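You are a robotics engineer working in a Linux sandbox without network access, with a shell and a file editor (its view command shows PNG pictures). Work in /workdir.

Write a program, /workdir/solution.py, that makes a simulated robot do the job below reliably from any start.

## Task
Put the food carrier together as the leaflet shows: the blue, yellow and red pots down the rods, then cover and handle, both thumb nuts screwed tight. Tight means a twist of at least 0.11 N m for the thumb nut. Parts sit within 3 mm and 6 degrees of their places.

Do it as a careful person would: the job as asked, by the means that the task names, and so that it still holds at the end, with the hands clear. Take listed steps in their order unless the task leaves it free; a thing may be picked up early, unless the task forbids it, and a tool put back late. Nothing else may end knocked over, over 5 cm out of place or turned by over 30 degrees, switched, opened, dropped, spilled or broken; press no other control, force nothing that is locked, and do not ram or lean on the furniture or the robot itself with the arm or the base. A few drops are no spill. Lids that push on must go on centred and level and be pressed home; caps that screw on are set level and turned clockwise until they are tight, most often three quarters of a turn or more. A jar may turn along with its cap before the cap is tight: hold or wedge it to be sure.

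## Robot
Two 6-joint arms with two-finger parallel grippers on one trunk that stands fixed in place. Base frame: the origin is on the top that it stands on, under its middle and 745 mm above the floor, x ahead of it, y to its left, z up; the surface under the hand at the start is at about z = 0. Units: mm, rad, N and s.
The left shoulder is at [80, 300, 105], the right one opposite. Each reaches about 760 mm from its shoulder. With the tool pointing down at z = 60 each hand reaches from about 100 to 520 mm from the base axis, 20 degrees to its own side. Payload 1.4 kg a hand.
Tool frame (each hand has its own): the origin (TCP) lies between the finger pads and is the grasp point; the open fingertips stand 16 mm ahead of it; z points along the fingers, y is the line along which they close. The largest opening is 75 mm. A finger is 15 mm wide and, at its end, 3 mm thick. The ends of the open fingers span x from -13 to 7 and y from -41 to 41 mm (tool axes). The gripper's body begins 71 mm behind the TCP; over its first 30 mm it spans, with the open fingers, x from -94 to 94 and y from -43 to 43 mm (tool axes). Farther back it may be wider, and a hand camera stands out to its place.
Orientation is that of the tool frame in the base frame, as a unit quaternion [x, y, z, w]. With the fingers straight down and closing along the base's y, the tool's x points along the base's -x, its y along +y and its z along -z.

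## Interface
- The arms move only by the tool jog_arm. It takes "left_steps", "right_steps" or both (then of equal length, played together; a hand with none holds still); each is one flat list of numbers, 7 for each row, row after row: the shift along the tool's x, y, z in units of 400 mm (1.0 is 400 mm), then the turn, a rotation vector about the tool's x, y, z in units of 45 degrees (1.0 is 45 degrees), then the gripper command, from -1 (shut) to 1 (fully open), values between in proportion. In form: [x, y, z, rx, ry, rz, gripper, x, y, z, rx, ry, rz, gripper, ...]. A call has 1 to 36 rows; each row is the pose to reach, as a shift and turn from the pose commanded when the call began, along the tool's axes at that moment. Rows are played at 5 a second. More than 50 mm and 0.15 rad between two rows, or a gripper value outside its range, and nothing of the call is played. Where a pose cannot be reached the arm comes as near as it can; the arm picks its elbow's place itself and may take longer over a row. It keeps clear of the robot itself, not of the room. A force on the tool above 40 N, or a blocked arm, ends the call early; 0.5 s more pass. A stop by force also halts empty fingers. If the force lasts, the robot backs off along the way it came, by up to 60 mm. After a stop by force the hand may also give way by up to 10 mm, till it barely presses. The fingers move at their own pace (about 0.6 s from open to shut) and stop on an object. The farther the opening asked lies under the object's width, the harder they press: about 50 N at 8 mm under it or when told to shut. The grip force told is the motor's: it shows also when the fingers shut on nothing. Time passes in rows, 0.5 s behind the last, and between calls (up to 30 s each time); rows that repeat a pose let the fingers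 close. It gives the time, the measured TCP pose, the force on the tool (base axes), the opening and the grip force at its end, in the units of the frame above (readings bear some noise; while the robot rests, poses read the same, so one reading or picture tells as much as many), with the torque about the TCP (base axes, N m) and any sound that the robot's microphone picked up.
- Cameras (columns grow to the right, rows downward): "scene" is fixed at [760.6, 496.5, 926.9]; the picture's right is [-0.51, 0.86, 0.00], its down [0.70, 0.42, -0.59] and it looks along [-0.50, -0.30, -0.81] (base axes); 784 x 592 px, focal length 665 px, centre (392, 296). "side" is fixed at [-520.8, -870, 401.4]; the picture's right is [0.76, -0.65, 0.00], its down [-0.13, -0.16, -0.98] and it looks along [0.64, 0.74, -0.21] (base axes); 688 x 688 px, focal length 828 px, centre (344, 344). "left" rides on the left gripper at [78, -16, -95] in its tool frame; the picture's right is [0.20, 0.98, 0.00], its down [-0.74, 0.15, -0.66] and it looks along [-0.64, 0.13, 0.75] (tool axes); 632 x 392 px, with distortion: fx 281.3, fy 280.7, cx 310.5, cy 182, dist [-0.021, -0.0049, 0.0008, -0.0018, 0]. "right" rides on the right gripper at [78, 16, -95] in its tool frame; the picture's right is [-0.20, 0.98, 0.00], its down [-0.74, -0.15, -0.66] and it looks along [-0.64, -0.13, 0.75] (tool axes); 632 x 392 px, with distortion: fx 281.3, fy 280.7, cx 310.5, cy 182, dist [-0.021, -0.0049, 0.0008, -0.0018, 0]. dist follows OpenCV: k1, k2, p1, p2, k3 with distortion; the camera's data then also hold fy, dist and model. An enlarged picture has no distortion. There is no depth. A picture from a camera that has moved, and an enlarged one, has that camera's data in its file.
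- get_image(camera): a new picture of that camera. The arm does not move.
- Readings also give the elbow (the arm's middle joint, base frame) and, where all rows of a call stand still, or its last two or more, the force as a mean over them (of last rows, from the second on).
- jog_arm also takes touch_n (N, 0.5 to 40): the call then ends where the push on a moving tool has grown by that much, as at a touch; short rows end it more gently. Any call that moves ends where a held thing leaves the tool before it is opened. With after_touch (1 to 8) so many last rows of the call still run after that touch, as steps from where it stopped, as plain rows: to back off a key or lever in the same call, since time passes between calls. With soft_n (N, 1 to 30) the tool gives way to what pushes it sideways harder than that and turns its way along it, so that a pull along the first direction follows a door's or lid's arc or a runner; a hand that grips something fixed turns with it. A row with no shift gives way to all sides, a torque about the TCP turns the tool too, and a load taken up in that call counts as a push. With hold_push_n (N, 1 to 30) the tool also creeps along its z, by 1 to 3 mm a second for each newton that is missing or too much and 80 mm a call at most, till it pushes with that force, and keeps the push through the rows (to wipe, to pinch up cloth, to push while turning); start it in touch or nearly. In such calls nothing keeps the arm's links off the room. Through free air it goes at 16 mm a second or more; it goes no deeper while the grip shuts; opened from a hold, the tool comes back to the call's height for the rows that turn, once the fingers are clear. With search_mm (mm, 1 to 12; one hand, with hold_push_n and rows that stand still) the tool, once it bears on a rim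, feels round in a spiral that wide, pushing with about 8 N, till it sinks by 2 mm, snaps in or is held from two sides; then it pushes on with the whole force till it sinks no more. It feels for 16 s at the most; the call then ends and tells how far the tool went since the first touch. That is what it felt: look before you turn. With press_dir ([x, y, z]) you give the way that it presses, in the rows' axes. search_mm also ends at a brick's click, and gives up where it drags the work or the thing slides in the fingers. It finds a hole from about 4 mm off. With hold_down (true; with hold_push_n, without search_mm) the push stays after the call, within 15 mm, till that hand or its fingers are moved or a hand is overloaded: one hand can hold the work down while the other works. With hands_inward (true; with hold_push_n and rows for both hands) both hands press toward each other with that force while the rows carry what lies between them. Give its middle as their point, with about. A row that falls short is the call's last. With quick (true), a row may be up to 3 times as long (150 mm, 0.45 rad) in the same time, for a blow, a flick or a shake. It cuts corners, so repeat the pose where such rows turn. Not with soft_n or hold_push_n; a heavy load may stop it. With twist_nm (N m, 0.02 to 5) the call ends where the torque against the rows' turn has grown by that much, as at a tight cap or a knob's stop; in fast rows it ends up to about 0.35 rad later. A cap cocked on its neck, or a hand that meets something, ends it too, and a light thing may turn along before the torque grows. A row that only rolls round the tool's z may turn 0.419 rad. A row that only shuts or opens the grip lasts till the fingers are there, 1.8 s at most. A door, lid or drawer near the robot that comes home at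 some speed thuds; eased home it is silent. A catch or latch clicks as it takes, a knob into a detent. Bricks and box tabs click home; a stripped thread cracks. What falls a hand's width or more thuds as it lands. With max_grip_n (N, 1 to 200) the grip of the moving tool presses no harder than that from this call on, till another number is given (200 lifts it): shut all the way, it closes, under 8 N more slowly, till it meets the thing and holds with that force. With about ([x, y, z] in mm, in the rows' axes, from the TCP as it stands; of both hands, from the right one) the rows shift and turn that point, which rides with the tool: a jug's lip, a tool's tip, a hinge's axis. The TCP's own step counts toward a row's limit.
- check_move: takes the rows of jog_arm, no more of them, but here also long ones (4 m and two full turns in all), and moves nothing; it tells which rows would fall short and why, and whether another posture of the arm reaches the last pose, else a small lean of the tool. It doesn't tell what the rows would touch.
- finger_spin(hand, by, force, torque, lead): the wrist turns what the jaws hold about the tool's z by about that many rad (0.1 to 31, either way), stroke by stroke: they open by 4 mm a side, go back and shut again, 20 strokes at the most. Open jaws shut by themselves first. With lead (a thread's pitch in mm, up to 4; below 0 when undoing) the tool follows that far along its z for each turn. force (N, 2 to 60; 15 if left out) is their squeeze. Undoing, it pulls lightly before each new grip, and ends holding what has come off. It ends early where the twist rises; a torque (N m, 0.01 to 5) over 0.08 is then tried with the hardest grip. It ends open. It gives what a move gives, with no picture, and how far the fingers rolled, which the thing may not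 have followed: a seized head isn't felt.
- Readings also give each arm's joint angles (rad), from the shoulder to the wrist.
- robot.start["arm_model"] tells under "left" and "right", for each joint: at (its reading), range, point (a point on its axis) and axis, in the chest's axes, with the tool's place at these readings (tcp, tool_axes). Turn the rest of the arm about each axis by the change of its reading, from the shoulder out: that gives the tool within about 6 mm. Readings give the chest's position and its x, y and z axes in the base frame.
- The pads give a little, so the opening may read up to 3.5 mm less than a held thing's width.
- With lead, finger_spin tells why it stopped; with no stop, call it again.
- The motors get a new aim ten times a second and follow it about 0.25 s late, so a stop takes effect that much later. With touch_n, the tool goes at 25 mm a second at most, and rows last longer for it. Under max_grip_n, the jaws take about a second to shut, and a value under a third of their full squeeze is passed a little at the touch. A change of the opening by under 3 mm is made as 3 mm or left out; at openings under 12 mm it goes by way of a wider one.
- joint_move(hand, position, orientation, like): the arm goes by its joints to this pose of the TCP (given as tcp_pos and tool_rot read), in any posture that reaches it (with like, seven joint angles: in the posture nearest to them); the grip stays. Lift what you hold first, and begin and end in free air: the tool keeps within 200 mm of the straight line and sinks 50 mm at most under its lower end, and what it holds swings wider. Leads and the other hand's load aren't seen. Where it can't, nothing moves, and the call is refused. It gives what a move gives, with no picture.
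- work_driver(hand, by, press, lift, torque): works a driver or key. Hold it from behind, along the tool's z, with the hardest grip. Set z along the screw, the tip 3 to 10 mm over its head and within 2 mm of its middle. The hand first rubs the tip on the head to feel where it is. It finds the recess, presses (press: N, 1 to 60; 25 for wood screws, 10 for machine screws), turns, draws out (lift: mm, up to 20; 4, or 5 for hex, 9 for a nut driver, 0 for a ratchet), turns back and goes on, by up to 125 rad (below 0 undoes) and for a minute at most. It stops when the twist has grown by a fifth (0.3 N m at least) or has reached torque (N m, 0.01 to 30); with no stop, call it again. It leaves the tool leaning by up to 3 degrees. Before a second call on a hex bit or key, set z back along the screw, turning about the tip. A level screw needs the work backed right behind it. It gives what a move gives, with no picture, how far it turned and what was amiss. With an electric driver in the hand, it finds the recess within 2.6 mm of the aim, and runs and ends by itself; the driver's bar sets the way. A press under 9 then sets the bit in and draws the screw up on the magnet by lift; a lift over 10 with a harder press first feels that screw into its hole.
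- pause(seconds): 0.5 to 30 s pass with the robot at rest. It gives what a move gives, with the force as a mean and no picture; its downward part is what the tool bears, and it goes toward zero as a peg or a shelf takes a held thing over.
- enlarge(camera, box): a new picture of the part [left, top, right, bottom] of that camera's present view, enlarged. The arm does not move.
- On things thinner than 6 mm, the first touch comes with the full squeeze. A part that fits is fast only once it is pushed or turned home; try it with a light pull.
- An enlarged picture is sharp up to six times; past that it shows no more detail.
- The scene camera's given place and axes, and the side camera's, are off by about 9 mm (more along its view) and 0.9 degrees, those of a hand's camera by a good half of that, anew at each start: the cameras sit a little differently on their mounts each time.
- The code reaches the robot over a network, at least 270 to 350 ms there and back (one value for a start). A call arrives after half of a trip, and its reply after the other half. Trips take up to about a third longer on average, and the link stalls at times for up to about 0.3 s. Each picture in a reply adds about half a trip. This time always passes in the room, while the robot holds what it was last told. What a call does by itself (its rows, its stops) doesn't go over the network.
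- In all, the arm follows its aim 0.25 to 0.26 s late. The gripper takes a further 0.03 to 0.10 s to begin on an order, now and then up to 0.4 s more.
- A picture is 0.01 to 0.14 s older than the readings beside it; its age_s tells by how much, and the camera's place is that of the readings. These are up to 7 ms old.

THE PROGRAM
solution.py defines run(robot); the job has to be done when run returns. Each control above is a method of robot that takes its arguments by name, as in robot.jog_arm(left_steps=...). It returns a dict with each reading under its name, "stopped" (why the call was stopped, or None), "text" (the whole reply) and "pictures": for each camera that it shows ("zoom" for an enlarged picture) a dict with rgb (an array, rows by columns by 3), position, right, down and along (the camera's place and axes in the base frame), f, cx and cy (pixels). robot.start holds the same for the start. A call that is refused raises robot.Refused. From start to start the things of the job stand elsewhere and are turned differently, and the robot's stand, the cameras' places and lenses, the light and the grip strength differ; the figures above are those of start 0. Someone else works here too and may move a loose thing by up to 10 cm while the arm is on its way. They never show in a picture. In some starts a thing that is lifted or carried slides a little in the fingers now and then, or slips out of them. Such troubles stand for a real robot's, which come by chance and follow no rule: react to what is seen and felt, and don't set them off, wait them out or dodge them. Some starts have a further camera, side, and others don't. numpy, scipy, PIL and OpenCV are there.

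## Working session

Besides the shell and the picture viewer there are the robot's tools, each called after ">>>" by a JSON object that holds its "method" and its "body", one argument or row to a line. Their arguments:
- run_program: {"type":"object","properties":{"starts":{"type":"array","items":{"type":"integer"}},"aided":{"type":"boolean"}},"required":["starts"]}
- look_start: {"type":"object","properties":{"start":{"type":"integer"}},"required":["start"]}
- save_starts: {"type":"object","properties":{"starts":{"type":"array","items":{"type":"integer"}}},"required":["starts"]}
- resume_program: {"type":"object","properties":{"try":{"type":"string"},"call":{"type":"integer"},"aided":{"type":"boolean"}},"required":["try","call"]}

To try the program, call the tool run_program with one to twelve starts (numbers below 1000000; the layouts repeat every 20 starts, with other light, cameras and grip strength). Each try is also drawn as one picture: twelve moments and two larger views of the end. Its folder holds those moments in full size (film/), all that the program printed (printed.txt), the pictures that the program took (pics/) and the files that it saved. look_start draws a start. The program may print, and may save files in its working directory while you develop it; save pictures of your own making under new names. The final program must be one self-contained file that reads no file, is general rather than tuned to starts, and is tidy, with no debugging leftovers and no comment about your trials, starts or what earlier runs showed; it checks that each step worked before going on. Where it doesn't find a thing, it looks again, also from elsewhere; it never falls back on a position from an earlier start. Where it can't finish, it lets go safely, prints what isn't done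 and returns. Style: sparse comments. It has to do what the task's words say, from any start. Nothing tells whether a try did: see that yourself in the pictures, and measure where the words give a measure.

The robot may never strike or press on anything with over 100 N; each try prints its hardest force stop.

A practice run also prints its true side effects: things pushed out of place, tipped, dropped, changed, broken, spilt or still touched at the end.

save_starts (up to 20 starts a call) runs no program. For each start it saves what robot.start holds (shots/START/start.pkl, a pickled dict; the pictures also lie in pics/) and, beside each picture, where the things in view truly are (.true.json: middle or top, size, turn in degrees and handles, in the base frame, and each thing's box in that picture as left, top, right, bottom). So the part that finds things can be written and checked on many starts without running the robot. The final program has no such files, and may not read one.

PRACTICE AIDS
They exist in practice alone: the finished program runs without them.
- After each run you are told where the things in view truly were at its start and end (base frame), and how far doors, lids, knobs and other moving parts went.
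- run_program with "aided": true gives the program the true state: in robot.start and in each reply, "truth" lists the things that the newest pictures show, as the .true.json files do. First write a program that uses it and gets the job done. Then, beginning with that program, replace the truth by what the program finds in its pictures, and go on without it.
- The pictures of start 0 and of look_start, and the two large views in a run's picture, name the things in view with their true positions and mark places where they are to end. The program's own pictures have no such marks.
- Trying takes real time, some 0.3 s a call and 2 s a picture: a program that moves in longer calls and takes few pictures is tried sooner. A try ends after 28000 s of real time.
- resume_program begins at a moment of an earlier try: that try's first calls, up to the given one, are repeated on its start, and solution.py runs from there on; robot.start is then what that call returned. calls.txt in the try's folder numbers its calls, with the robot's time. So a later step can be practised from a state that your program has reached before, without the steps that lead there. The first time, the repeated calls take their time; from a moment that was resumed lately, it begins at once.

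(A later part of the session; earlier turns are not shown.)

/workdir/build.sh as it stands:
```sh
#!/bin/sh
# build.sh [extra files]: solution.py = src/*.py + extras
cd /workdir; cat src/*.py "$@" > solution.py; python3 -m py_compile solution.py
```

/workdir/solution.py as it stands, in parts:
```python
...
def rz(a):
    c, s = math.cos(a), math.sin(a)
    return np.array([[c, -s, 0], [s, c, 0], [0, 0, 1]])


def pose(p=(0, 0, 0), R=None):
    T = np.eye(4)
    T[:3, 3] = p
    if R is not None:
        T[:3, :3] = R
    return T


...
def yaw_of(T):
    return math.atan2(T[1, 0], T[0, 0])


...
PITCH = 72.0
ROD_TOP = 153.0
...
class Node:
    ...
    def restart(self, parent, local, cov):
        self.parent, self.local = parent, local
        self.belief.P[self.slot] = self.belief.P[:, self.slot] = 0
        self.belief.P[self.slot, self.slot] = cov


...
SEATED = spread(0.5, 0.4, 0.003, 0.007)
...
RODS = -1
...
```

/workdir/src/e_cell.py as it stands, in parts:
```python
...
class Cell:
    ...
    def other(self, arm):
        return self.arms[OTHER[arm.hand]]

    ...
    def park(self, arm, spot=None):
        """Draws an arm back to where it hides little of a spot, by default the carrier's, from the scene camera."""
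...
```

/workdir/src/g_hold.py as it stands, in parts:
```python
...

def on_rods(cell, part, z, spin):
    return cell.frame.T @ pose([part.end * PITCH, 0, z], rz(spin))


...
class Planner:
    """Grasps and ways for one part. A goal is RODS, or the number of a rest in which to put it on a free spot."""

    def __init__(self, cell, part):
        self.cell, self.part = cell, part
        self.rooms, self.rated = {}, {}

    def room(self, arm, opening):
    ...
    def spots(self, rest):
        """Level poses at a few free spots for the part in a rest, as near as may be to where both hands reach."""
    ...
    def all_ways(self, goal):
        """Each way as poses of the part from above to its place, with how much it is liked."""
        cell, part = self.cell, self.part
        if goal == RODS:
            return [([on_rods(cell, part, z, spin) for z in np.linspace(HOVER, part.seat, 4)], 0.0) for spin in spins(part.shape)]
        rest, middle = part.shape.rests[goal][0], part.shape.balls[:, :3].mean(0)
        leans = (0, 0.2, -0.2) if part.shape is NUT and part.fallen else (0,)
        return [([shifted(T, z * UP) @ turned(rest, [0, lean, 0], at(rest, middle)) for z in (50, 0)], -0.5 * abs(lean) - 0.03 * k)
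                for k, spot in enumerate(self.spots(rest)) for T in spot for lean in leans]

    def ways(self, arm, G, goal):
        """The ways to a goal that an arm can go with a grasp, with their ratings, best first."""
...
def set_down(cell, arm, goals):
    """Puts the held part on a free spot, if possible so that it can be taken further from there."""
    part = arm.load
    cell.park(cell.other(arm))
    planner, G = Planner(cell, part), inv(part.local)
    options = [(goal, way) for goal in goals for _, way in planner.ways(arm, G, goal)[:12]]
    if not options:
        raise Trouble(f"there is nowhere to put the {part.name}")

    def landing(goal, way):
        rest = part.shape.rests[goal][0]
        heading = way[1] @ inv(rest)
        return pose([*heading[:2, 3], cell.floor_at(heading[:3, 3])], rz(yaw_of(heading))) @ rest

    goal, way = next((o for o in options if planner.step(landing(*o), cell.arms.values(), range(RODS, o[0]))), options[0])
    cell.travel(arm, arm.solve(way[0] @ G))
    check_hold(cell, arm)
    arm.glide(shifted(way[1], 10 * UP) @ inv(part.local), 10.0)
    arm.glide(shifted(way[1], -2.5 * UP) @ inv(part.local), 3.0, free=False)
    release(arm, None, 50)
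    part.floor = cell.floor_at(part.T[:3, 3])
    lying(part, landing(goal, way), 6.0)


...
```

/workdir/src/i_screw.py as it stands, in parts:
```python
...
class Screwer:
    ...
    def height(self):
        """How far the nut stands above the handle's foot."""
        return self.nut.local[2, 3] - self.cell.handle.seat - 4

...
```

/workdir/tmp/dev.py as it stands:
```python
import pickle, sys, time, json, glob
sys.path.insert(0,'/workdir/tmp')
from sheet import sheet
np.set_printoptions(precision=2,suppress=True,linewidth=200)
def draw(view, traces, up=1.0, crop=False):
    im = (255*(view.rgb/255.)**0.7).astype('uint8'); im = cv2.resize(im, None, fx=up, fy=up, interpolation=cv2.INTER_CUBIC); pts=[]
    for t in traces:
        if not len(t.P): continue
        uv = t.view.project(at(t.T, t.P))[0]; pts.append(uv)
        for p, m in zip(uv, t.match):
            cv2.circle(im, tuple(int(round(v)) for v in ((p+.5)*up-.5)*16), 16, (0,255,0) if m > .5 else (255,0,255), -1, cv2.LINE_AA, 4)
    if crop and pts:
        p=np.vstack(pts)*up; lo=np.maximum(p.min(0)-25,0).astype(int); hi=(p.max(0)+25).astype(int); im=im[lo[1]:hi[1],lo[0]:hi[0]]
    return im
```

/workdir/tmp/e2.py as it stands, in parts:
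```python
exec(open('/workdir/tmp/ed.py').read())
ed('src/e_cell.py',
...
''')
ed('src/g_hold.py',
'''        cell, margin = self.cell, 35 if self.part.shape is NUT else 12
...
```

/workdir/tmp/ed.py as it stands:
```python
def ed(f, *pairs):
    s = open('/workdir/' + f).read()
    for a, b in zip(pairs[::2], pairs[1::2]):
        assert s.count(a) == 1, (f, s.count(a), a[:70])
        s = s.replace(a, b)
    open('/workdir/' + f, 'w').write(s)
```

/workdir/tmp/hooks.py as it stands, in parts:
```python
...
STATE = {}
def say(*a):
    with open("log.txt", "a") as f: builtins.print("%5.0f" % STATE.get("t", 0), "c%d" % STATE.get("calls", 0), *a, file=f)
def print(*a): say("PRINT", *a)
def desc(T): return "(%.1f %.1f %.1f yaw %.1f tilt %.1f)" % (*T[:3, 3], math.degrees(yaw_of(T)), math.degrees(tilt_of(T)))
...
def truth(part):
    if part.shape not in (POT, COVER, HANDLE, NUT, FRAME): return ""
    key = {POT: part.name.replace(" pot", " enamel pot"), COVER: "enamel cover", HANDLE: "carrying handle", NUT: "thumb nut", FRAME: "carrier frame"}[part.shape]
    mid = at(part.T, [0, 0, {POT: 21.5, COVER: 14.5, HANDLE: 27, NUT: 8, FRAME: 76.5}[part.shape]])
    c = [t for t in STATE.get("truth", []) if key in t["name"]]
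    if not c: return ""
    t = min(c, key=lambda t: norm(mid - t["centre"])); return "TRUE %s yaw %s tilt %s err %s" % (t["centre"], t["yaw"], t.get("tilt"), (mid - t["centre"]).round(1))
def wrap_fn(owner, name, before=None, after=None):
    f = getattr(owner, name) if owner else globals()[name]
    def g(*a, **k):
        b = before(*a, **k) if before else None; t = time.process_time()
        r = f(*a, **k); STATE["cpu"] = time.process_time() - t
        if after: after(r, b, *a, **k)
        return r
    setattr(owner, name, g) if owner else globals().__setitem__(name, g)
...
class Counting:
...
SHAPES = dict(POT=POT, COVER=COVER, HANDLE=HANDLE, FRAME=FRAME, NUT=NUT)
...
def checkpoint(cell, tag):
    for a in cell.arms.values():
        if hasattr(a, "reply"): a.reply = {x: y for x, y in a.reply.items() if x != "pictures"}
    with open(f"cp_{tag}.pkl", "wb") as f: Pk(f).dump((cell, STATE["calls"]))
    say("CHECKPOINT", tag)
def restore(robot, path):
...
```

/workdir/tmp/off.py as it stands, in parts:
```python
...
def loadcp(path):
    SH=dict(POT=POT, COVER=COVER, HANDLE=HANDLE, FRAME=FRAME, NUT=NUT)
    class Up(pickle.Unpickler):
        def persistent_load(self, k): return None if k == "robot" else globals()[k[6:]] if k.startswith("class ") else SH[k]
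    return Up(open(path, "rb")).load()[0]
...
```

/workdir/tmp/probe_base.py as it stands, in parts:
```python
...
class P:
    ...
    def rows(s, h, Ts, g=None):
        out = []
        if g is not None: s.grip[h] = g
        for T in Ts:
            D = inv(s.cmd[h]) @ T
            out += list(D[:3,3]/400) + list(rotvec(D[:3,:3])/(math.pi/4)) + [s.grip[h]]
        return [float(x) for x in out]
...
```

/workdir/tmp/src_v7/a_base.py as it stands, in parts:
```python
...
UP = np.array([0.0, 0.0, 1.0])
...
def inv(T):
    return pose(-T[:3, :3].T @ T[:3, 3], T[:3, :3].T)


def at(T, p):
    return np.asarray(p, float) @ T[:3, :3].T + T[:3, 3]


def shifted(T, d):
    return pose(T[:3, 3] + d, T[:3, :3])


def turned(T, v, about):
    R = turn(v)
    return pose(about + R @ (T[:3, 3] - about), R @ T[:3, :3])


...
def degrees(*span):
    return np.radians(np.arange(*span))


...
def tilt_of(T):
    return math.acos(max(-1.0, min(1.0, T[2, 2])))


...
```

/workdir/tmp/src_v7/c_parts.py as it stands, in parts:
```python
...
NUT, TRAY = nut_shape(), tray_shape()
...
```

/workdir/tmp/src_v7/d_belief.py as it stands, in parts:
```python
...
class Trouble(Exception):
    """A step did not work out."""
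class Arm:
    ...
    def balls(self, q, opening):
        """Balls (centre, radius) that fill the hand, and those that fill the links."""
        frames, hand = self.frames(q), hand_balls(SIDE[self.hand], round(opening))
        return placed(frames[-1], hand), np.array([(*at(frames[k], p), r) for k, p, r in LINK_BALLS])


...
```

```bash
cd /workdir; cat tmp/off.py; sed -n 140,305p src/d_belief.py
```

```text
import glob
exec("".join(open(f).read() for f in sorted(glob.glob('/workdir/src/*.py')))); exec(open('/workdir/tmp/dev.py').read())
class Fake:
    Refused=ValueError
    def __init__(s,n): s.start=pickle.load(open(f'/workdir/shots/{n}/start.pkl','rb'))
def truths(n):
    out={}
    for cam in ('scene','side','left','right'):
        try: tr=json.load(open(f'/workdir/shots/{n}/pics/000_{cam}.true.json'))
        except FileNotFoundError: continue
        for t in (tr if isinstance(tr,list) else tr['things']): out[t['name'],tuple(t['centre'])]=t
    return list(out.values())
def fake_cell(n, stacked=5):
    cell=Cell(Fake(n)); tr=truths(n)
    def get(name,z,k=0):
        t=[t for t in tr if t['name']==name][k]; return pose([*t['centre'][:2],z],rz(math.radians(t['yaw'])))
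    cell.frame.local=get('carrier frame',0); cell.frame.known=True
    for k,(p,nm) in enumerate(zip([*cell.pots,cell.cover,cell.handle],['blue enamel pot','yellow enamel pot','red enamel pot','enamel cover','carrying handle'])):
        if k<3: p.seat=6+40*k
        p.known=True
        if k<stacked: p.restart(cell.frame,pose([0,0,p.seat]),SEATED); cell.stack.append(p)
        else: p.local=get(nm,5)
    for k,p in enumerate(cell.nuts): p.local=pose(get('thumb nut',5,k)[:3,3]); p.known=True
    cell.trays_seen=[inv(cell.scene.T)@get(nm,0)@pose(R=rz(math.pi/2)) for nm in ('cover tray','pot tray')]
    cell.far_edge=495
    return cell
def loadview(path):
    pic=json.load(open(path.replace('.png','.json'))); pic['rgb']=cv2.imread(path)[:,:,::-1].copy(); return View(pic)
def loadcp(path):
    SH=dict(POT=POT, COVER=COVER, HANDLE=HANDLE, FRAME=FRAME, NUT=NUT)
    class Up(pickle.Unpickler):
        def persistent_load(self, k): return None if k == "robot" else globals()[k[6:]] if k.startswith("class ") else SH[k]
    return Up(open(path, "rb")).load()[0]
np.set_printoptions(precision=2, suppress=True, linewidth=200)

    def pose_in(self, reply):
        return pose(reply[self.hand + "_tcp_pos"], Rotation.from_quat(reply[self.hand + "_tool_rot"]).as_matrix())

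    def frames(self, q):
        lift = self.base.local @ inv(self.seat)
        return [lift @ T for T in links(self.hand, q + self.errors[:6] + self.errors[6:])]

    def tool(self, q):
        return self.frames(q)[-1]

    def solve(self, T):
        q = inverse(self.hand, self.seat @ inv(self.base.local) @ T)
        return None if q is None else q - self.errors[:6] - self.errors[6:]

    def jacobian(self, q, point):
        frames = self.frames(q)
        axes = np.array([T[:3, k] for T, k in zip(frames, AXES)])
        return np.hstack([np.cross(axes, [point - T[:3, 3] for T in frames[:6]]), axes]).T

    @property
    def T(self):
        return self.tool(self.q)

    def locate(self):
        T, (B, J) = self.T, self.base.locate()
        J = carry(T[:3, 3] - B[:3, 3]) @ J
        J[:, self.slot] = np.tile(self.jacobian(self.q, T[:3, 3]), 2)
        return T, J

    def absorb(self, d):
        self.errors = self.errors + d

    def follow(self, reading):
        self.side = np.clip(self.side + (reading - self.reading) / BACKLASH, -1, 1)
        self.reading = reading
        q = reading - BACKLASH * self.side
        keep = math.exp(-norm(q - self.q) / 0.6)
        self.q = q
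        P, wander = self.belief.P, slice(self.slot.start + 6, self.slot.stop)
        self.errors[6:] *= keep
        P[wander] *= keep
        P[:, wander] *= keep
        P[wander, wander] += np.diag(WANDER ** 2) * (1 - keep * keep)

    def loosen(self):
        wander = slice(self.slot.start + 6, self.slot.stop)
        self.belief.P[wander, wander] += np.diag((2 * WANDER) ** 2)

    def slip(self):
        """How far the load may have slid between the pads."""
        M = carry(self.load.T[:3, 3] - self.T[:3, 3]) @ both(self.T)
        return M @ np.diag(np.square([3, 1.2, 3, 0.035, 0.08, 0.035])) @ M.T

    def hear(self, reply):
        self.follow(inverse(self.hand, self.pose_in(reply)))
        self.opening = reply[self.hand + "_finger_gap"]
        self.reply = reply

    def droop(self, q):
        """What has to be added to a command for the soft joints to rest at q."""
        if not self.load:
            return self.sag
        centre = at(self.tool(q) @ self.load.local, self.load.shape.balls[:, :3].mean(0))
        return self.sag + self.load.weight * self.jacobian(q, centre)[2] / STIFFNESS

    def lead(self, q):
        """How far each joint trails a moving command; the shoulder trails more the farther the arm reaches."""
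        reach = norm((forward(self.hand, q) - self.seat)[:2, 3])
        return self.friction + [0, 2.2e-5 * (reach - 320), 0, 0, 0, 0]

    def send(self, commands, grip=None):
        """Sets the grip if one is given, then plays a row for each posture, and more where they lie too far apart."""
        poses = [self.command]
        if grip is not None:
            self.grip = grip
            poses *= 3
        for q in commands:
            A, B = poses[-1], forward(self.hand, np.clip(q, JOINT_LOW, JOINT_HIGH))
            n = 1 + int(max(gap(A, B)[0] / 46, gap(A, B)[1] / 0.14))
            poses += [blend(A, B, (k + 1) / n) for k in range(n)]
        for k in range(1, len(poses), 36):
            rows = []
            for T in poses[k:k + 36]:
                step = inv(self.command) @ T
                rows += [*step[:3, 3] / 400, *rotvec(step[:3, :3]) / (math.pi / 4), 2 * self.grip / FULL_OPENING - 1]
            try:
                reply = self.robot.jog_arm(**{self.hand + "_steps": [float(x) for x in rows]})
            except self.robot.Refused as refusal:
                raise Trouble(f"a move was refused: {refusal}") from None
            self.command = T
            if reply["stopped"] or "out of reach" in reply["text"]:
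                self.hear(reply)
                self.command = self.pose_in(reply) if reply["stopped"] else forward(self.hand, self.reading + self.droop(self.q))
                raise Trouble(f"the {self.hand} arm was {reply['stopped'] or 'out of reach'}")
        return reply

    def play(self, path, free=True, grip=None):
        """Moves through postures, leading each joint by its friction; a free move also teaches sag and friction."""
        commands, last, sense, side = [], self.q, np.zeros(6), self.side
        for q in path:
            sense = np.clip(sense + (q - last) / 0.002, -1, 1)
            side = np.where(np.abs(sense) > 0.5, np.sign(sense), side)
            commands.append(q + self.droop(q) + self.lead(q) * sense + BACKLASH * side)
            last = q
        reply = self.send(commands + [commands[-1], commands[-1] - 0.7 * self.lead(last) * sense], grip)
        turned_back = np.ptp([self.q] + list(path), axis=0) > np.abs(last - self.q) + 0.01
        self.side = np.where(turned_back, side, self.side)
        self.reading = np.where(turned_back, inverse(self.hand, self.pose_in(reply)), self.reading)
        self.hear(reply)
        if free:
            short = np.clip(last - self.q, -0.02, 0.02) * (np.abs(sense) > 0.9)
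            beyond = last - self.q - np.clip(last - self.q, -1.5 * self.lead(last), 1.5 * self.lead(last))
            self.sag = np.clip(self.sag + 0.25 * short + 0.5 * beyond, -0.06, 0.06)
            self.friction = np.clip(self.friction + 0.12 * short * sense, 0.4 * FRICTION, 2.2 * FRICTION)

    def pace(self, corners, step):
        """Rows along a polyline of postures, at most step (mm) apart, easing in and out."""
        corners = np.array(corners)
        tools = [forward(self.hand, q) for q in corners]
        lengths = [max(gap(A, B)[0], 330 * gap(A, B)[1], 350 * np.abs(p - q).max(), 1e-6)
                   for A, B, p, q in zip(tools, tools[1:], corners, corners[1:])]
        marks = np.r_[0, np.cumsum(lengths)]
        n = math.ceil(marks[-1] / step) + (2 if marks[-1] > 6 else 1)
        speed = np.minimum(1, np.minimum(np.arange(1, n + 1) / 2, np.arange(n, 0, -1) / 3))
        along = marks[-1] * np.cumsum(speed) / speed.sum()
        return list(np.stack([np.interp(along, marks, column) for column in corners.T], 1))

    def sweep(self, A, B):
        """Postures along the straight line between two tool poses."""
        n = math.ceil(max(gap(A, B)[0] / 12, gap(A, B)[1] / 0.08, 1))
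        postures = [self.solve(blend(A, B, (k + 1) / n)) for k in range(n)]
        if min(map(slack, postures)) < 0:
            raise Trouble(f"the {self.hand} arm cannot reach")
        return postures

    def glide(self, T, step=20.0, free=True, grip=None):
        self.play(self.pace([self.q] + self.sweep(self.T, T), step), free, grip)

    def settle(self, T, within, tries=4):
        for _ in range(tries):
            shift, angle = gap(self.T, T)
            if shift + 60 * angle < within:
                break
            self.glide(T, 10.0)

        self.hear(self.send([], opening))

    def blocks(self, q, opening):
        frames = self.frames(q)
        return ([(frames[-1], planes) for planes in hand_solids(SIDE[self.hand], round(opening))]
                + [(frames[k], planes) for k, planes in LINK_SOLIDS])

    def balls(self, q, opening):
        """Balls (centre, radius) that fill the hand, and those that fill the links."""
        frames, hand = self.frames(q), hand_balls(SIDE[self.hand], round(opening))
        return placed(frames[-1], hand), np.array([(*at(frames[k], p), r) for k, p, r in LINK_BALLS])


def placed(T, balls):
    return np.c_[at(T, balls[:, :3]), balls[:, 3]]
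```

```bash
cd /workdir; cat > tmp/t12.py <<'EOF'
exec(open('/workdir/tmp/off.py').read())
import time
for path in ('runs/036_start267/cp_rec1844.pkl','runs/036_start278/cp_rec1854.pkl'):
    cell=loadcp(path); arm=cell.handle.parent; part=cell.handle; G=inv(part.local)
    P=Planner(cell,part)
    print(path, arm.hand, 'G axes', G[:3,:3].round(2).tolist())
    for goal in range(len(part.shape.rests)):
        t=time.time(); print(goal,[ (s[0][:2,3],len(s)) for s in P.spots(part.shape.rests[goal][0])], len(P.ways(arm,G,goal)), '%.1fs'%(time.time()-t))
EOF
python3 tmp/t12.py; tail -n 400 runs/036_start269/log.txt | grep -E "cover|PRINT|RELEASE|!!|SOUND" | tail -8 | cut -c1-170
```

```text
runs/036_start267/cp_rec1844.pkl left G axes [[-0.41, 0.0, 0.91], [0.16, 0.98, 0.07], [-0.9, 0.17, -0.41]]
0 [(array([220.,  20.]), 8), (array([240., 100.]), 10), (array([ 320., -160.]), 8), (array([260., 180.]), 8)] 0 0.4s
1 [(array([220.,  40.]), 8), (array([200., 120.]), 18), (array([ 300., -180.]), 10), (array([260., 200.]), 9)] 0 0.6s
runs/036_start278/cp_rec1854.pkl left G axes [[-0.41, -0.0, 0.91], [0.14, 0.99, 0.06], [-0.9, 0.15, -0.41]]
0 [(array([240.,  20.]), 8), (array([260., 100.]), 8), (array([200., 160.]), 24), (array([ 300., -180.]), 8)] 0 0.4s
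1 [(array([240.,  20.]), 8), (array([220., 100.]), 16), (array([240., 180.]), 12), (array([ 320., -180.]), 8)] 0 0.5s
 2118 c1883   miss cover scene #3965 q 0.44 s 3.4 share 0.32 all 0.45
 2118 c1884   miss cover right #3968 q 0.39 s 2.3 share 0.95 all 0.39
 2123 c1886   miss cover left #3971 q 0.13 s 3.0 share 0.32 all 0.13
 2123 c1887   miss cover scene #3973 q 0.42 s 3.1 share 0.33 all 0.46
 2123 c1888   miss cover right #3976 q 0.39 s 2.3 share 0.96 all 0.39
 2123 c1888 PRINT handle: it does not go over the rods
 2127 c1889 PRINT Not done: the handle is not in its place. Not on the rods: handle, first thumb nut, second thumb nut. The nuts may not be tight.
 2147 c1894 RELEASE handle (245.5 80.9 2.7 yaw -119.5 tilt 1.4)
```

View /workdir/runs/036_start269/film.png

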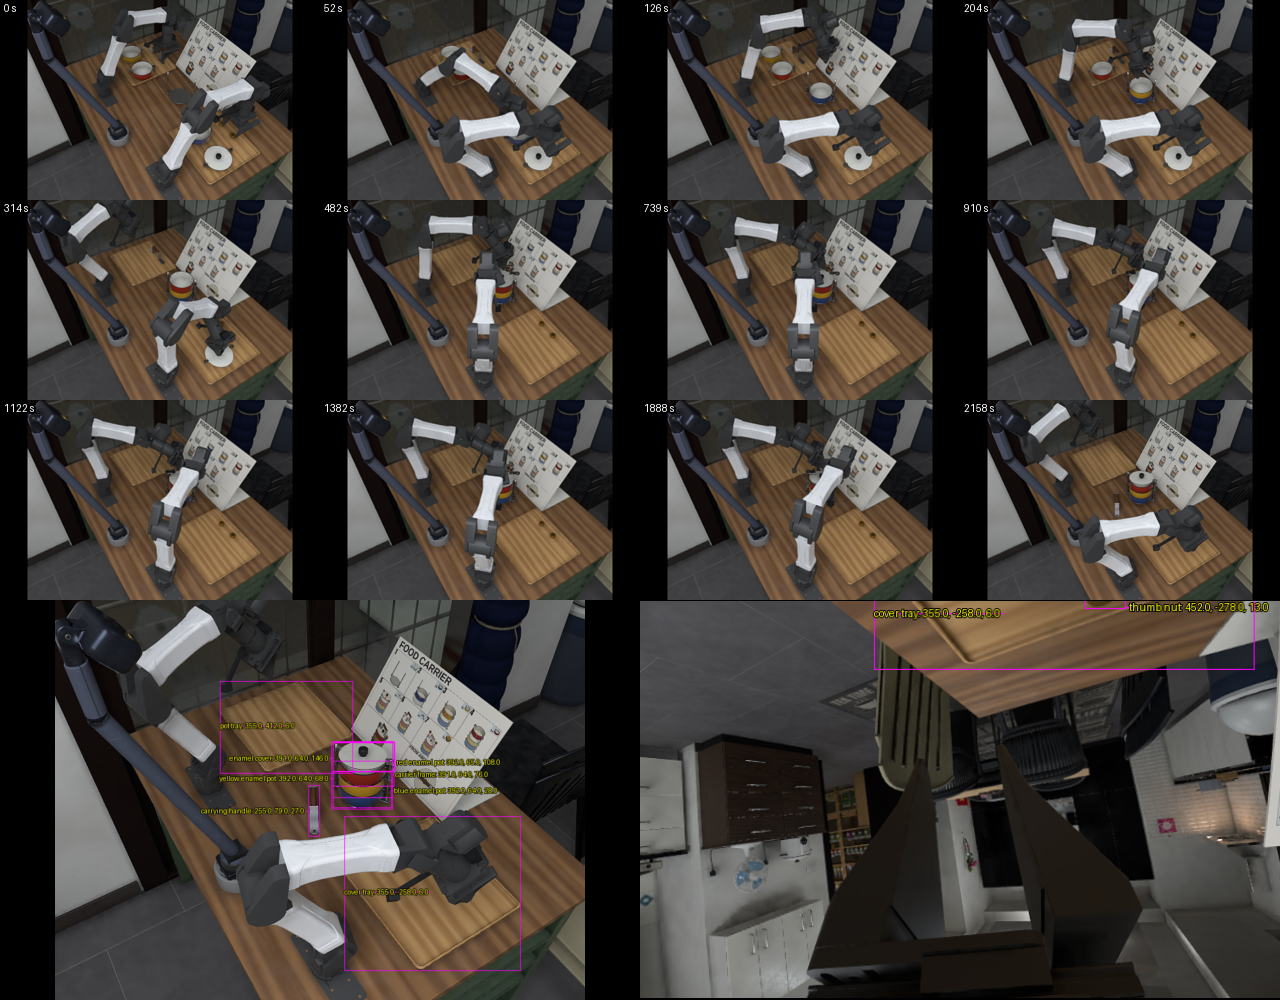

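```bash
cd /workdir; n=$(grep -n "see cover" runs/036_start269/log.txt | tail -1 | cut -d: -f1); sed -n "$((n-14)),$((n+22))p" runs/036_start269/log.txt | cut -c1-150; grep -E "SOUND|!!" runs/036_start269/log.txt | head
```

```text
 1551 c1384   see cover left #2993 q 0.70 s 1.9 sh 0.28 lug 0.64/19 d [-0.  -0.   0.4] 0.3 (387.6 64.6 123.4 yaw -54.6 tilt 0.2)
 1551 c1384   see frame left #2994 q 0.72 s 0.6 sh 0.12 d [-0.1  0.1  0.3] 0.0 (387.3 64.3 -0.1 yaw 125.6 tilt 0.1)
 1551 c1385   see handle scene #2995 q 0.74 s 1.0 sh 0.44 d [-0.3 -0.6  0.5] 0.1 (395.9 71.0 156.9 yaw -36.5 tilt 0.1)
 1551 c1385   see frame scene #2996 q 0.76 s 0.9 sh 0.15 d [-0.6 -0.8  1.1] 0.2 (387.3 64.3 -0.1 yaw 125.6 tilt 0.1)
 1551 c1386   see handle right #2997 q 0.76 s 1.4 sh 0.86 d [-0.4 -0.9  0.4] 0.1 (395.9 71.0 157.0 yaw -36.5 tilt 0.1)
 1551 c1386   see cover right #2998 q 0.77 s 1.2 sh 0.95 lug 0.76/46 d [ 0.4  0.4 -0.3] 0.0 (387.6 64.6 123.4 yaw -54.6 tilt 0.2)
 1551 c1386   see red pot right #2999 q 0.78 s 0.4 sh 0.48 lug 0.76/38 d [ 0.2  0.3 -0.2] 0.0 (387.6 63.1 86.4 yaw -54.5 tilt 0.1)
 1551 c1386   see frame right #3000 q 0.74 s 1.4 sh 0.25 d [0.1 0.1 0. ] 0.2 (387.3 64.3 -0.1 yaw 125.6 tilt 0.1)
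 1554 c1388   see handle left #3001 q 0.75 s 0.9 sh 0.72 d [ 0.  -0.  -0.1] 0.2 (396.0 71.6 156.5 yaw -36.4 tilt 0.2)
 1554 c1388   see cover left #3002 q 0.73 s 0.9 sh 0.27 lug 0.65/19 d [ 0.  -0.1 -0.1] 0.1 (387.6 64.6 123.4 yaw -54.6 tilt 0.2)
 1554 c1388   see frame left #3003 q 0.71 s 0.6 sh 0.12 d [-0. -0.  0.] 0.1 (387.3 64.3 -0.1 yaw 125.6 tilt 0.1)
 1554 c1389   see handle scene #3004 q 0.73 s 1.3 sh 0.44 d [-0.4 -0.7  0.8] 0.2 (396.1 71.6 156.6 yaw -36.3 tilt 0.2)
 1554 c1389   see frame scene #3005 q 0.76 s 0.9 sh 0.15 d [-0.6 -0.8  1.1] 0.1 (387.3 64.3 -0.1 yaw 125.6 tilt 0.1)
 1554 c1390   see handle right #3006 q 0.76 s 1.8 sh 0.86 d [-0.6 -0.9  0.6] 0.2 (396.1 71.6 156.7 yaw -36.3 tilt 0.2)
 1554 c1390   see cover right #3007 q 0.78 s 0.7 sh 0.95 lug 0.78/46 d [ 0.2  0.3 -0.2] 0.0 (387.6 64.6 123.4 yaw -54.6 tilt 0.2)
 1554 c1390   see red pot right #3008 q 0.78 s 0.5 sh 0.49 lug 0.75/38 d [ 0.   0.1 -0.1] 0.0 (387.6 63.1 86.4 yaw -54.5 tilt 0.1)
 1554 c1390   see frame right #3009 q 0.73 s 1.0 sh 0.25 d [-0.  -0.   0.1] 0.2 (387.3 64.3 -0.1 yaw 125.6 tilt 0.1)
 1559 c1392   see handle left #3010 q 0.75 s 1.7 sh 0.73 d [-0.3  0.3 -0.1] 0.6 (399.1 69.7 154.2 yaw -36.3 tilt 0.9)
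 1559 c1392   miss cover left #3011 q 0.26 s 6.3 share 0.38 all 0.26
 1559 c1393   see handle scene #3012 q 0.75 s 1.0 sh 0.44 d [ 1.4  2.1 -2.4] 0.3 (399.0 69.8 154.2 yaw -36.2 tilt 0.9)
 1559 c1393   see frame scene #3013 q 0.69 s 0.9 sh 0.15 d [ 0.1  0.7 -0.5] 0.1 (387.1 64.5 -0.1 yaw 125.6 tilt 0.1)
 1559 c1394   see handle right #3014 q 0.76 s 1.7 sh 0.86 d [-0.8 -0.7  0.6] 0.2 (398.9 69.8 154.4 yaw -36.3 tilt 0.8)
 1559 c1394   miss cover right #3015 q 0.47 s 4.2 share 0.80 all 0.47
 1559 c1394   see red pot right #3016 q 0.69 s 4.5 sh 0.31 lug 0.68/34 d [ 0.6  2.2 -0.2] 0.5 (387.6 64.8 86.4 yaw -54.9 tilt 0.1)
 1564 c1396   see handle left #3017 q 0.74 s 1.3 sh 0.73 d [-0.   0.1 -0.1] 0.4 (396.8 72.8 166.5 yaw -36.8 tilt 0.4)
 1564 c1397   see handle scene #3018 q 0.75 s 0.8 sh 0.44 d [ 1.8  2.4 -2.6] 0.1 (396.8 72.8 166.6 yaw -36.8 tilt 0.4)
 1564 c1397   miss cover scene #3019 q 0.46 s 1.7 share 0.26 all 0.46
 1564 c1397   see frame scene #3020 q 0.65 s 1.1 sh 0.15 d [-0.6 -1.   1.1] 0.2 (387.3 65.8 -0.1 yaw 125.1 tilt 0.1)
 1564 c1398   see handle right #3021 q 0.77 s 1.0 sh 0.86 d [-0.7 -0.8  0.2] 0.2 (396.7 72.8 166.5 yaw -36.8 tilt 0.3)
 1564 c1398   miss cover right #3022 q 0.45 s 3.7 share 0.89 all 0.45
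 1564 c1398   see red pot right #3023 q 0.71 s 2.1 sh 0.40 lug 0.66/38 d [ 0.5  1.  -0.4] 0.2 (387.7 64.9 86.4 yaw -55.1 tilt 0.1)
 1564 c1398   miss frame right #3024 q 0.52 s 2.6 share 0.29 all 0.52
 1568 c1400   see handle left #3025 q 0.74 s 1.0 sh 0.72 d [-0.1  0.1 -0. ] 0.3 (396.6 73.4 161.3 yaw -36.8 tilt 0.4)
 1568 c1401   see handle scene #3026 q 0.74 s 1.3 sh 0.44 d [ 0.2 -0.  -0.4] 0.1 (396.6 73.2 161.2 yaw -36.8 tilt 0.3)
 1568 c1401   see frame scene #3027 q 0.62 s 1.2 sh 0.15 d [-0.5 -0.8  0.9] 0.2 (387.4 66.0 -0.1 yaw 125.0 tilt 0.1)
 1568 c1402   see handle right #3028 q 0.77 s 1.9 sh 0.86 d [-0.7 -1.3  0.2] 0.2 (396.6 73.2 161.1 yaw -36.8 tilt 0.3)
 1568 c1402   miss cover right #3029 q 0.44 s 3.5 share 0.89 all 0.44
```

```bash
cd /workdir; cat > tmp/e1.py <<'EOF'
exec(open('/workdir/tmp/ed.py').read())
ed('src/g_hold.py',
'''def on_rods(cell, part, z, spin):''',
'''def leant(shape, rest, lean):
    """A rest tipped by an angle, with the shape's lowest point at the same height."""
    T = turned(rest, [0, lean, 0], at(rest, shape.balls[:, :3].mean(0)))
    before, after = (at(each, shape.rows[:, :3])[:, 2].min() for each in (rest, T))
    return shifted(T, (before - after) * UP)


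def on_rods(cell, part, z, spin):''',
'''    def __init__(self, cell, part):
        self.cell, self.part = cell, part
        self.rooms, self.rated = {}, {}
''',
'''    def __init__(self, cell, part, askew=False):
        self.cell, self.part = cell, part
        self.leans = (0.3, -0.3, 0.6, -0.6) if askew else (0, 0.2, -0.2) if part.shape is NUT and part.fallen else (0,)
        self.rooms, self.rated = {}, {}
''',
'''        rest, middle = part.shape.rests[goal][0], part.shape.balls[:, :3].mean(0)
        leans = (0, 0.2, -0.2) if part.shape is NUT and part.fallen else (0,)
        return [([shifted(T, z * UP) @ turned(rest, [0, lean, 0], at(rest, middle)) for z in (50, 0)], -0.5 * abs(lean) - 0.03 * k)
                for k, spot in enumerate(self.spots(rest)) for T in spot for lean in leans]
''',
'''        rest = part.shape.rests[goal][0]
        tipped = {lean: leant(part.shape, rest, lean) for lean in self.leans}
        return [([shifted(T, z * UP) @ tipped[lean] for z in (50, 0)], -0.5 * abs(lean) - 0.03 * k)
                for k, spot in enumerate(self.spots(rest)) for T in spot for lean in tipped]
''',
'''    part = arm.load
    cell.park(cell.other(arm))
    planner, G = Planner(cell, part), inv(part.local)
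    options = [(goal, way) for goal in goals for _, way in planner.ways(arm, G, goal)[:12]]
    if not options:
        raise Trouble(f"there is nowhere to put the {part.name}")
''',
'''    part, G = arm.load, inv(arm.load.local)
    cell.park(cell.other(arm))
    for askew in (False, True):
        planner = Planner(cell, part, askew)
        options = [(goal, way) for goal in goals for _, way in planner.ways(arm, G, goal)[:12]]
        if options:
            break
        part.fallen = True
    else:
        raise Trouble(f"there is nowhere to put the {part.name}")
''')
EOF
python3 tmp/e1.py; sed -i 's/P=Planner(cell,part)/P=Planner(cell,part,True)/' tmp/t12.py; cat >> tmp/t12.py <<'EOF'
    w=P.ways(arm,G,0)
    if w: print(w[0][0], w[0][1][1][:3,3], math.degrees(tilt_of(w[0][1][1])))
for k,(rest,_) in enumerate(NUT.rests): print(k, [(leant(NUT,rest,l)[:3,3]-turned(rest,[0,l,0],at(rest,NUT.balls[:,:3].mean(0)))[:3,3]) for l in (0,.2,-.2)])
EOF
python3 tmp/t12.py
```

```text
runs/036_start267/cp_rec1844.pkl left G axes [[-0.41, 0.0, 0.91], [0.16, 0.98, 0.07], [-0.9, 0.17, -0.41]]
0 [(array([220.,  20.]), 8), (array([240., 100.]), 10), (array([ 320., -160.]), 8), (array([260., 180.]), 8)] 19 0.4s
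1 [(array([220.,  40.]), 8), (array([200., 120.]), 18), (array([ 300., -180.]), 10), (array([260., 200.]), 9)] 5 0.5s
0.15 [214.88  20.    24.75] 17.188733853924706
runs/036_start278/cp_rec1854.pkl left G axes [[-0.41, -0.0, 0.91], [0.14, 0.99, 0.06], [-0.9, 0.15, -0.41]]
0 [(array([240.,  20.]), 8), (array([260., 100.]), 8), (array([200., 160.]), 24), (array([ 300., -180.]), 8)] 24 0.4s
1 [(array([240.,  20.]), 8), (array([220., 100.]), 16), (array([240., 180.]), 12), (array([ 320., -180.]), 8)] 2 0.5s
0.15 [234.88  20.    24.75] 17.188733853924706
0 [array([0., 0., 0.]), array([0.  , 0.  , 1.29]), array([0.  , 0.  , 1.29])]
1 [array([0., 0., 0.]), array([0.  , 0.  , 1.15]), array([0.  , 0.  , 0.55])]
2 [array([0., 0., 0.]), array([0.  , 0.  , 2.26]), array([0.  , 0.  , 2.26])]
```

```bash
cd /workdir; cat > tmp/sab.py <<'EOF'


# ======== test: first handle mount goes on one rod only, swung aside; some starts also put a part down askew
_on_rods, _misfit, _settled, _thread, _all_ways, _ways = on_rods, misfit, settled, thread, Planner.all_ways, Planner.ways
def on_rods(cell, part, z, spin):
    T = _on_rods(cell, part, z, spin)
    return turned(T, STATE["swing"] * UP, at(cell.frame.T, [PITCH, 0, 0])) if part is cell.handle and STATE.get("swing") and not STATE.get("planning") else T
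def all_ways(self, goal):
    STATE["planning"] = True
    try: return _all_ways(self, goal)
    finally: STATE["planning"] = False
def ways(self, arm, G, goal):
    return [] if STATE.get("askew") == 1 and 0 in self.leans else _ways(self, arm, G, goal)
Planner.all_ways, Planner.ways = all_ways, ways
def misfit(cell, part):
    if part is cell.handle and STATE.get("swing"):
        x, y, z = at(inv(cell.frame.T) @ part.T, [[PITCH, 0, 0], [-PITCH, 0, 0]]).T
        k = np.argmax(x); return math.hypot(x[k] - PITCH, y[k]), z[k:k + 1] - ROD_TOP
    return _misfit(cell, part)
def thread(cell, arm, part):
    key = int(abs(cell.robot.start["left_tcp_pos"][0] * 10 + cell.robot.start["right_tcp_pos"][1] * 10))
    if part is {0: cell.handle, 1: cell.cover, 2: cell.handle, 3: cell.pots[2]}.get(key // 8 % 9) and not STATE.get("askew"):
        STATE["askew"] = 1; say("SABOTAGE askew", part.name)
        try: return _thread(cell, arm, part)
        finally: STATE["askew"] = 2
    if part is cell.handle and not STATE.get("done"):
        STATE["swing"] = math.radians([9, -9, 16, -16, 24, -24, 13, -13][key % 8]) * (-1) ** STATE.get("fails", 0)
        say("SABOTAGE swing %.0f" % math.degrees(STATE["swing"]))
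    try:
        return _thread(cell, arm, part)
    except Trouble:
        if STATE.get("swing"):
            STATE["fails"] = STATE.get("fails", 0) + 1
            STATE["done"] = STATE["fails"] > 1
        STATE["swing"] = 0
        raise
def settled(cell, eyes, part):
    if part is cell.handle and STATE.get("swing"):
        STATE["swing"], STATE["done"] = 0, True
        spin = round(yaw_of(inv(cell.frame.T) @ part.T) / math.pi) * math.pi
        part.restart(cell.frame, pose([0, 0, part.seat], rz(spin)), SEATED); part.known = True
        say("SABOTAGED", truth(part))
        return True
    return _settled(cell, eyes, part)
wrap_fn(None, "stayed", after=lambda r, b, cell, part: (say("STAYED", r, desc(inv(cell.frame.T) @ part.T), desc(part.T), truth(part), "%.1fs" % STATE["cpu"]), checkpoint(cell, "stayed%d" % STATE["calls"])))
wrap_fn(None, "unmount", lambda cell, nut: say("UNMOUNT", nut.name, nut.known, desc(nut.T)))
def screw_down(cell):
    for nut in cell.nuts: nut.stops.append(0.0)
_call = Counting.__getattr__
def limited(self, name):
    if STATE["calls"] > 1100: raise RuntimeError("test too long")
    return _call(self, name)
Counting.__getattr__ = limited
EOF
./build.sh tmp/hooks.py tmp/sab.py
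cat > tmp/t13.py <<'EOF'
import pickle
exec(open('/workdir/solution.py').read())
import os; os.chdir('/tmp')
cell=restore.__globals__['pickle'] and None
class R: 
    start=pickle.load(open('/workdir/shots/0/start.pkl','rb')); Refused=ValueError
SH=SHAPES
class Up(pickle.Unpickler):
    def persistent_load(self, k): return R if k == "robot" else globals()[k[6:]] if k.startswith("class ") else SH[k]
cell=Up(open('/workdir/runs/036_start210/cp_rec403.pkl','rb')).load()[0]
arm,part=cell.handle.parent,cell.handle
STATE["swing"]=0.25
w=Planner(cell,part).ways(arm,inv(part.local),RODS); spin=yaw_of(inv(cell.frame.T)@w[0][1][0])
T=inv(cell.frame.T)@on_rods(cell,part,150,spin); print_=builtins.print
print_(math.degrees(spin), at(T,[[72,0,0],[-72,0,0]]))
EOF
python3 tmp/t13.py
```

```text
-179.99999999999994 [[-67.54 -35.6  149.99]
 [ 71.98   0.03 150.  ]]
```

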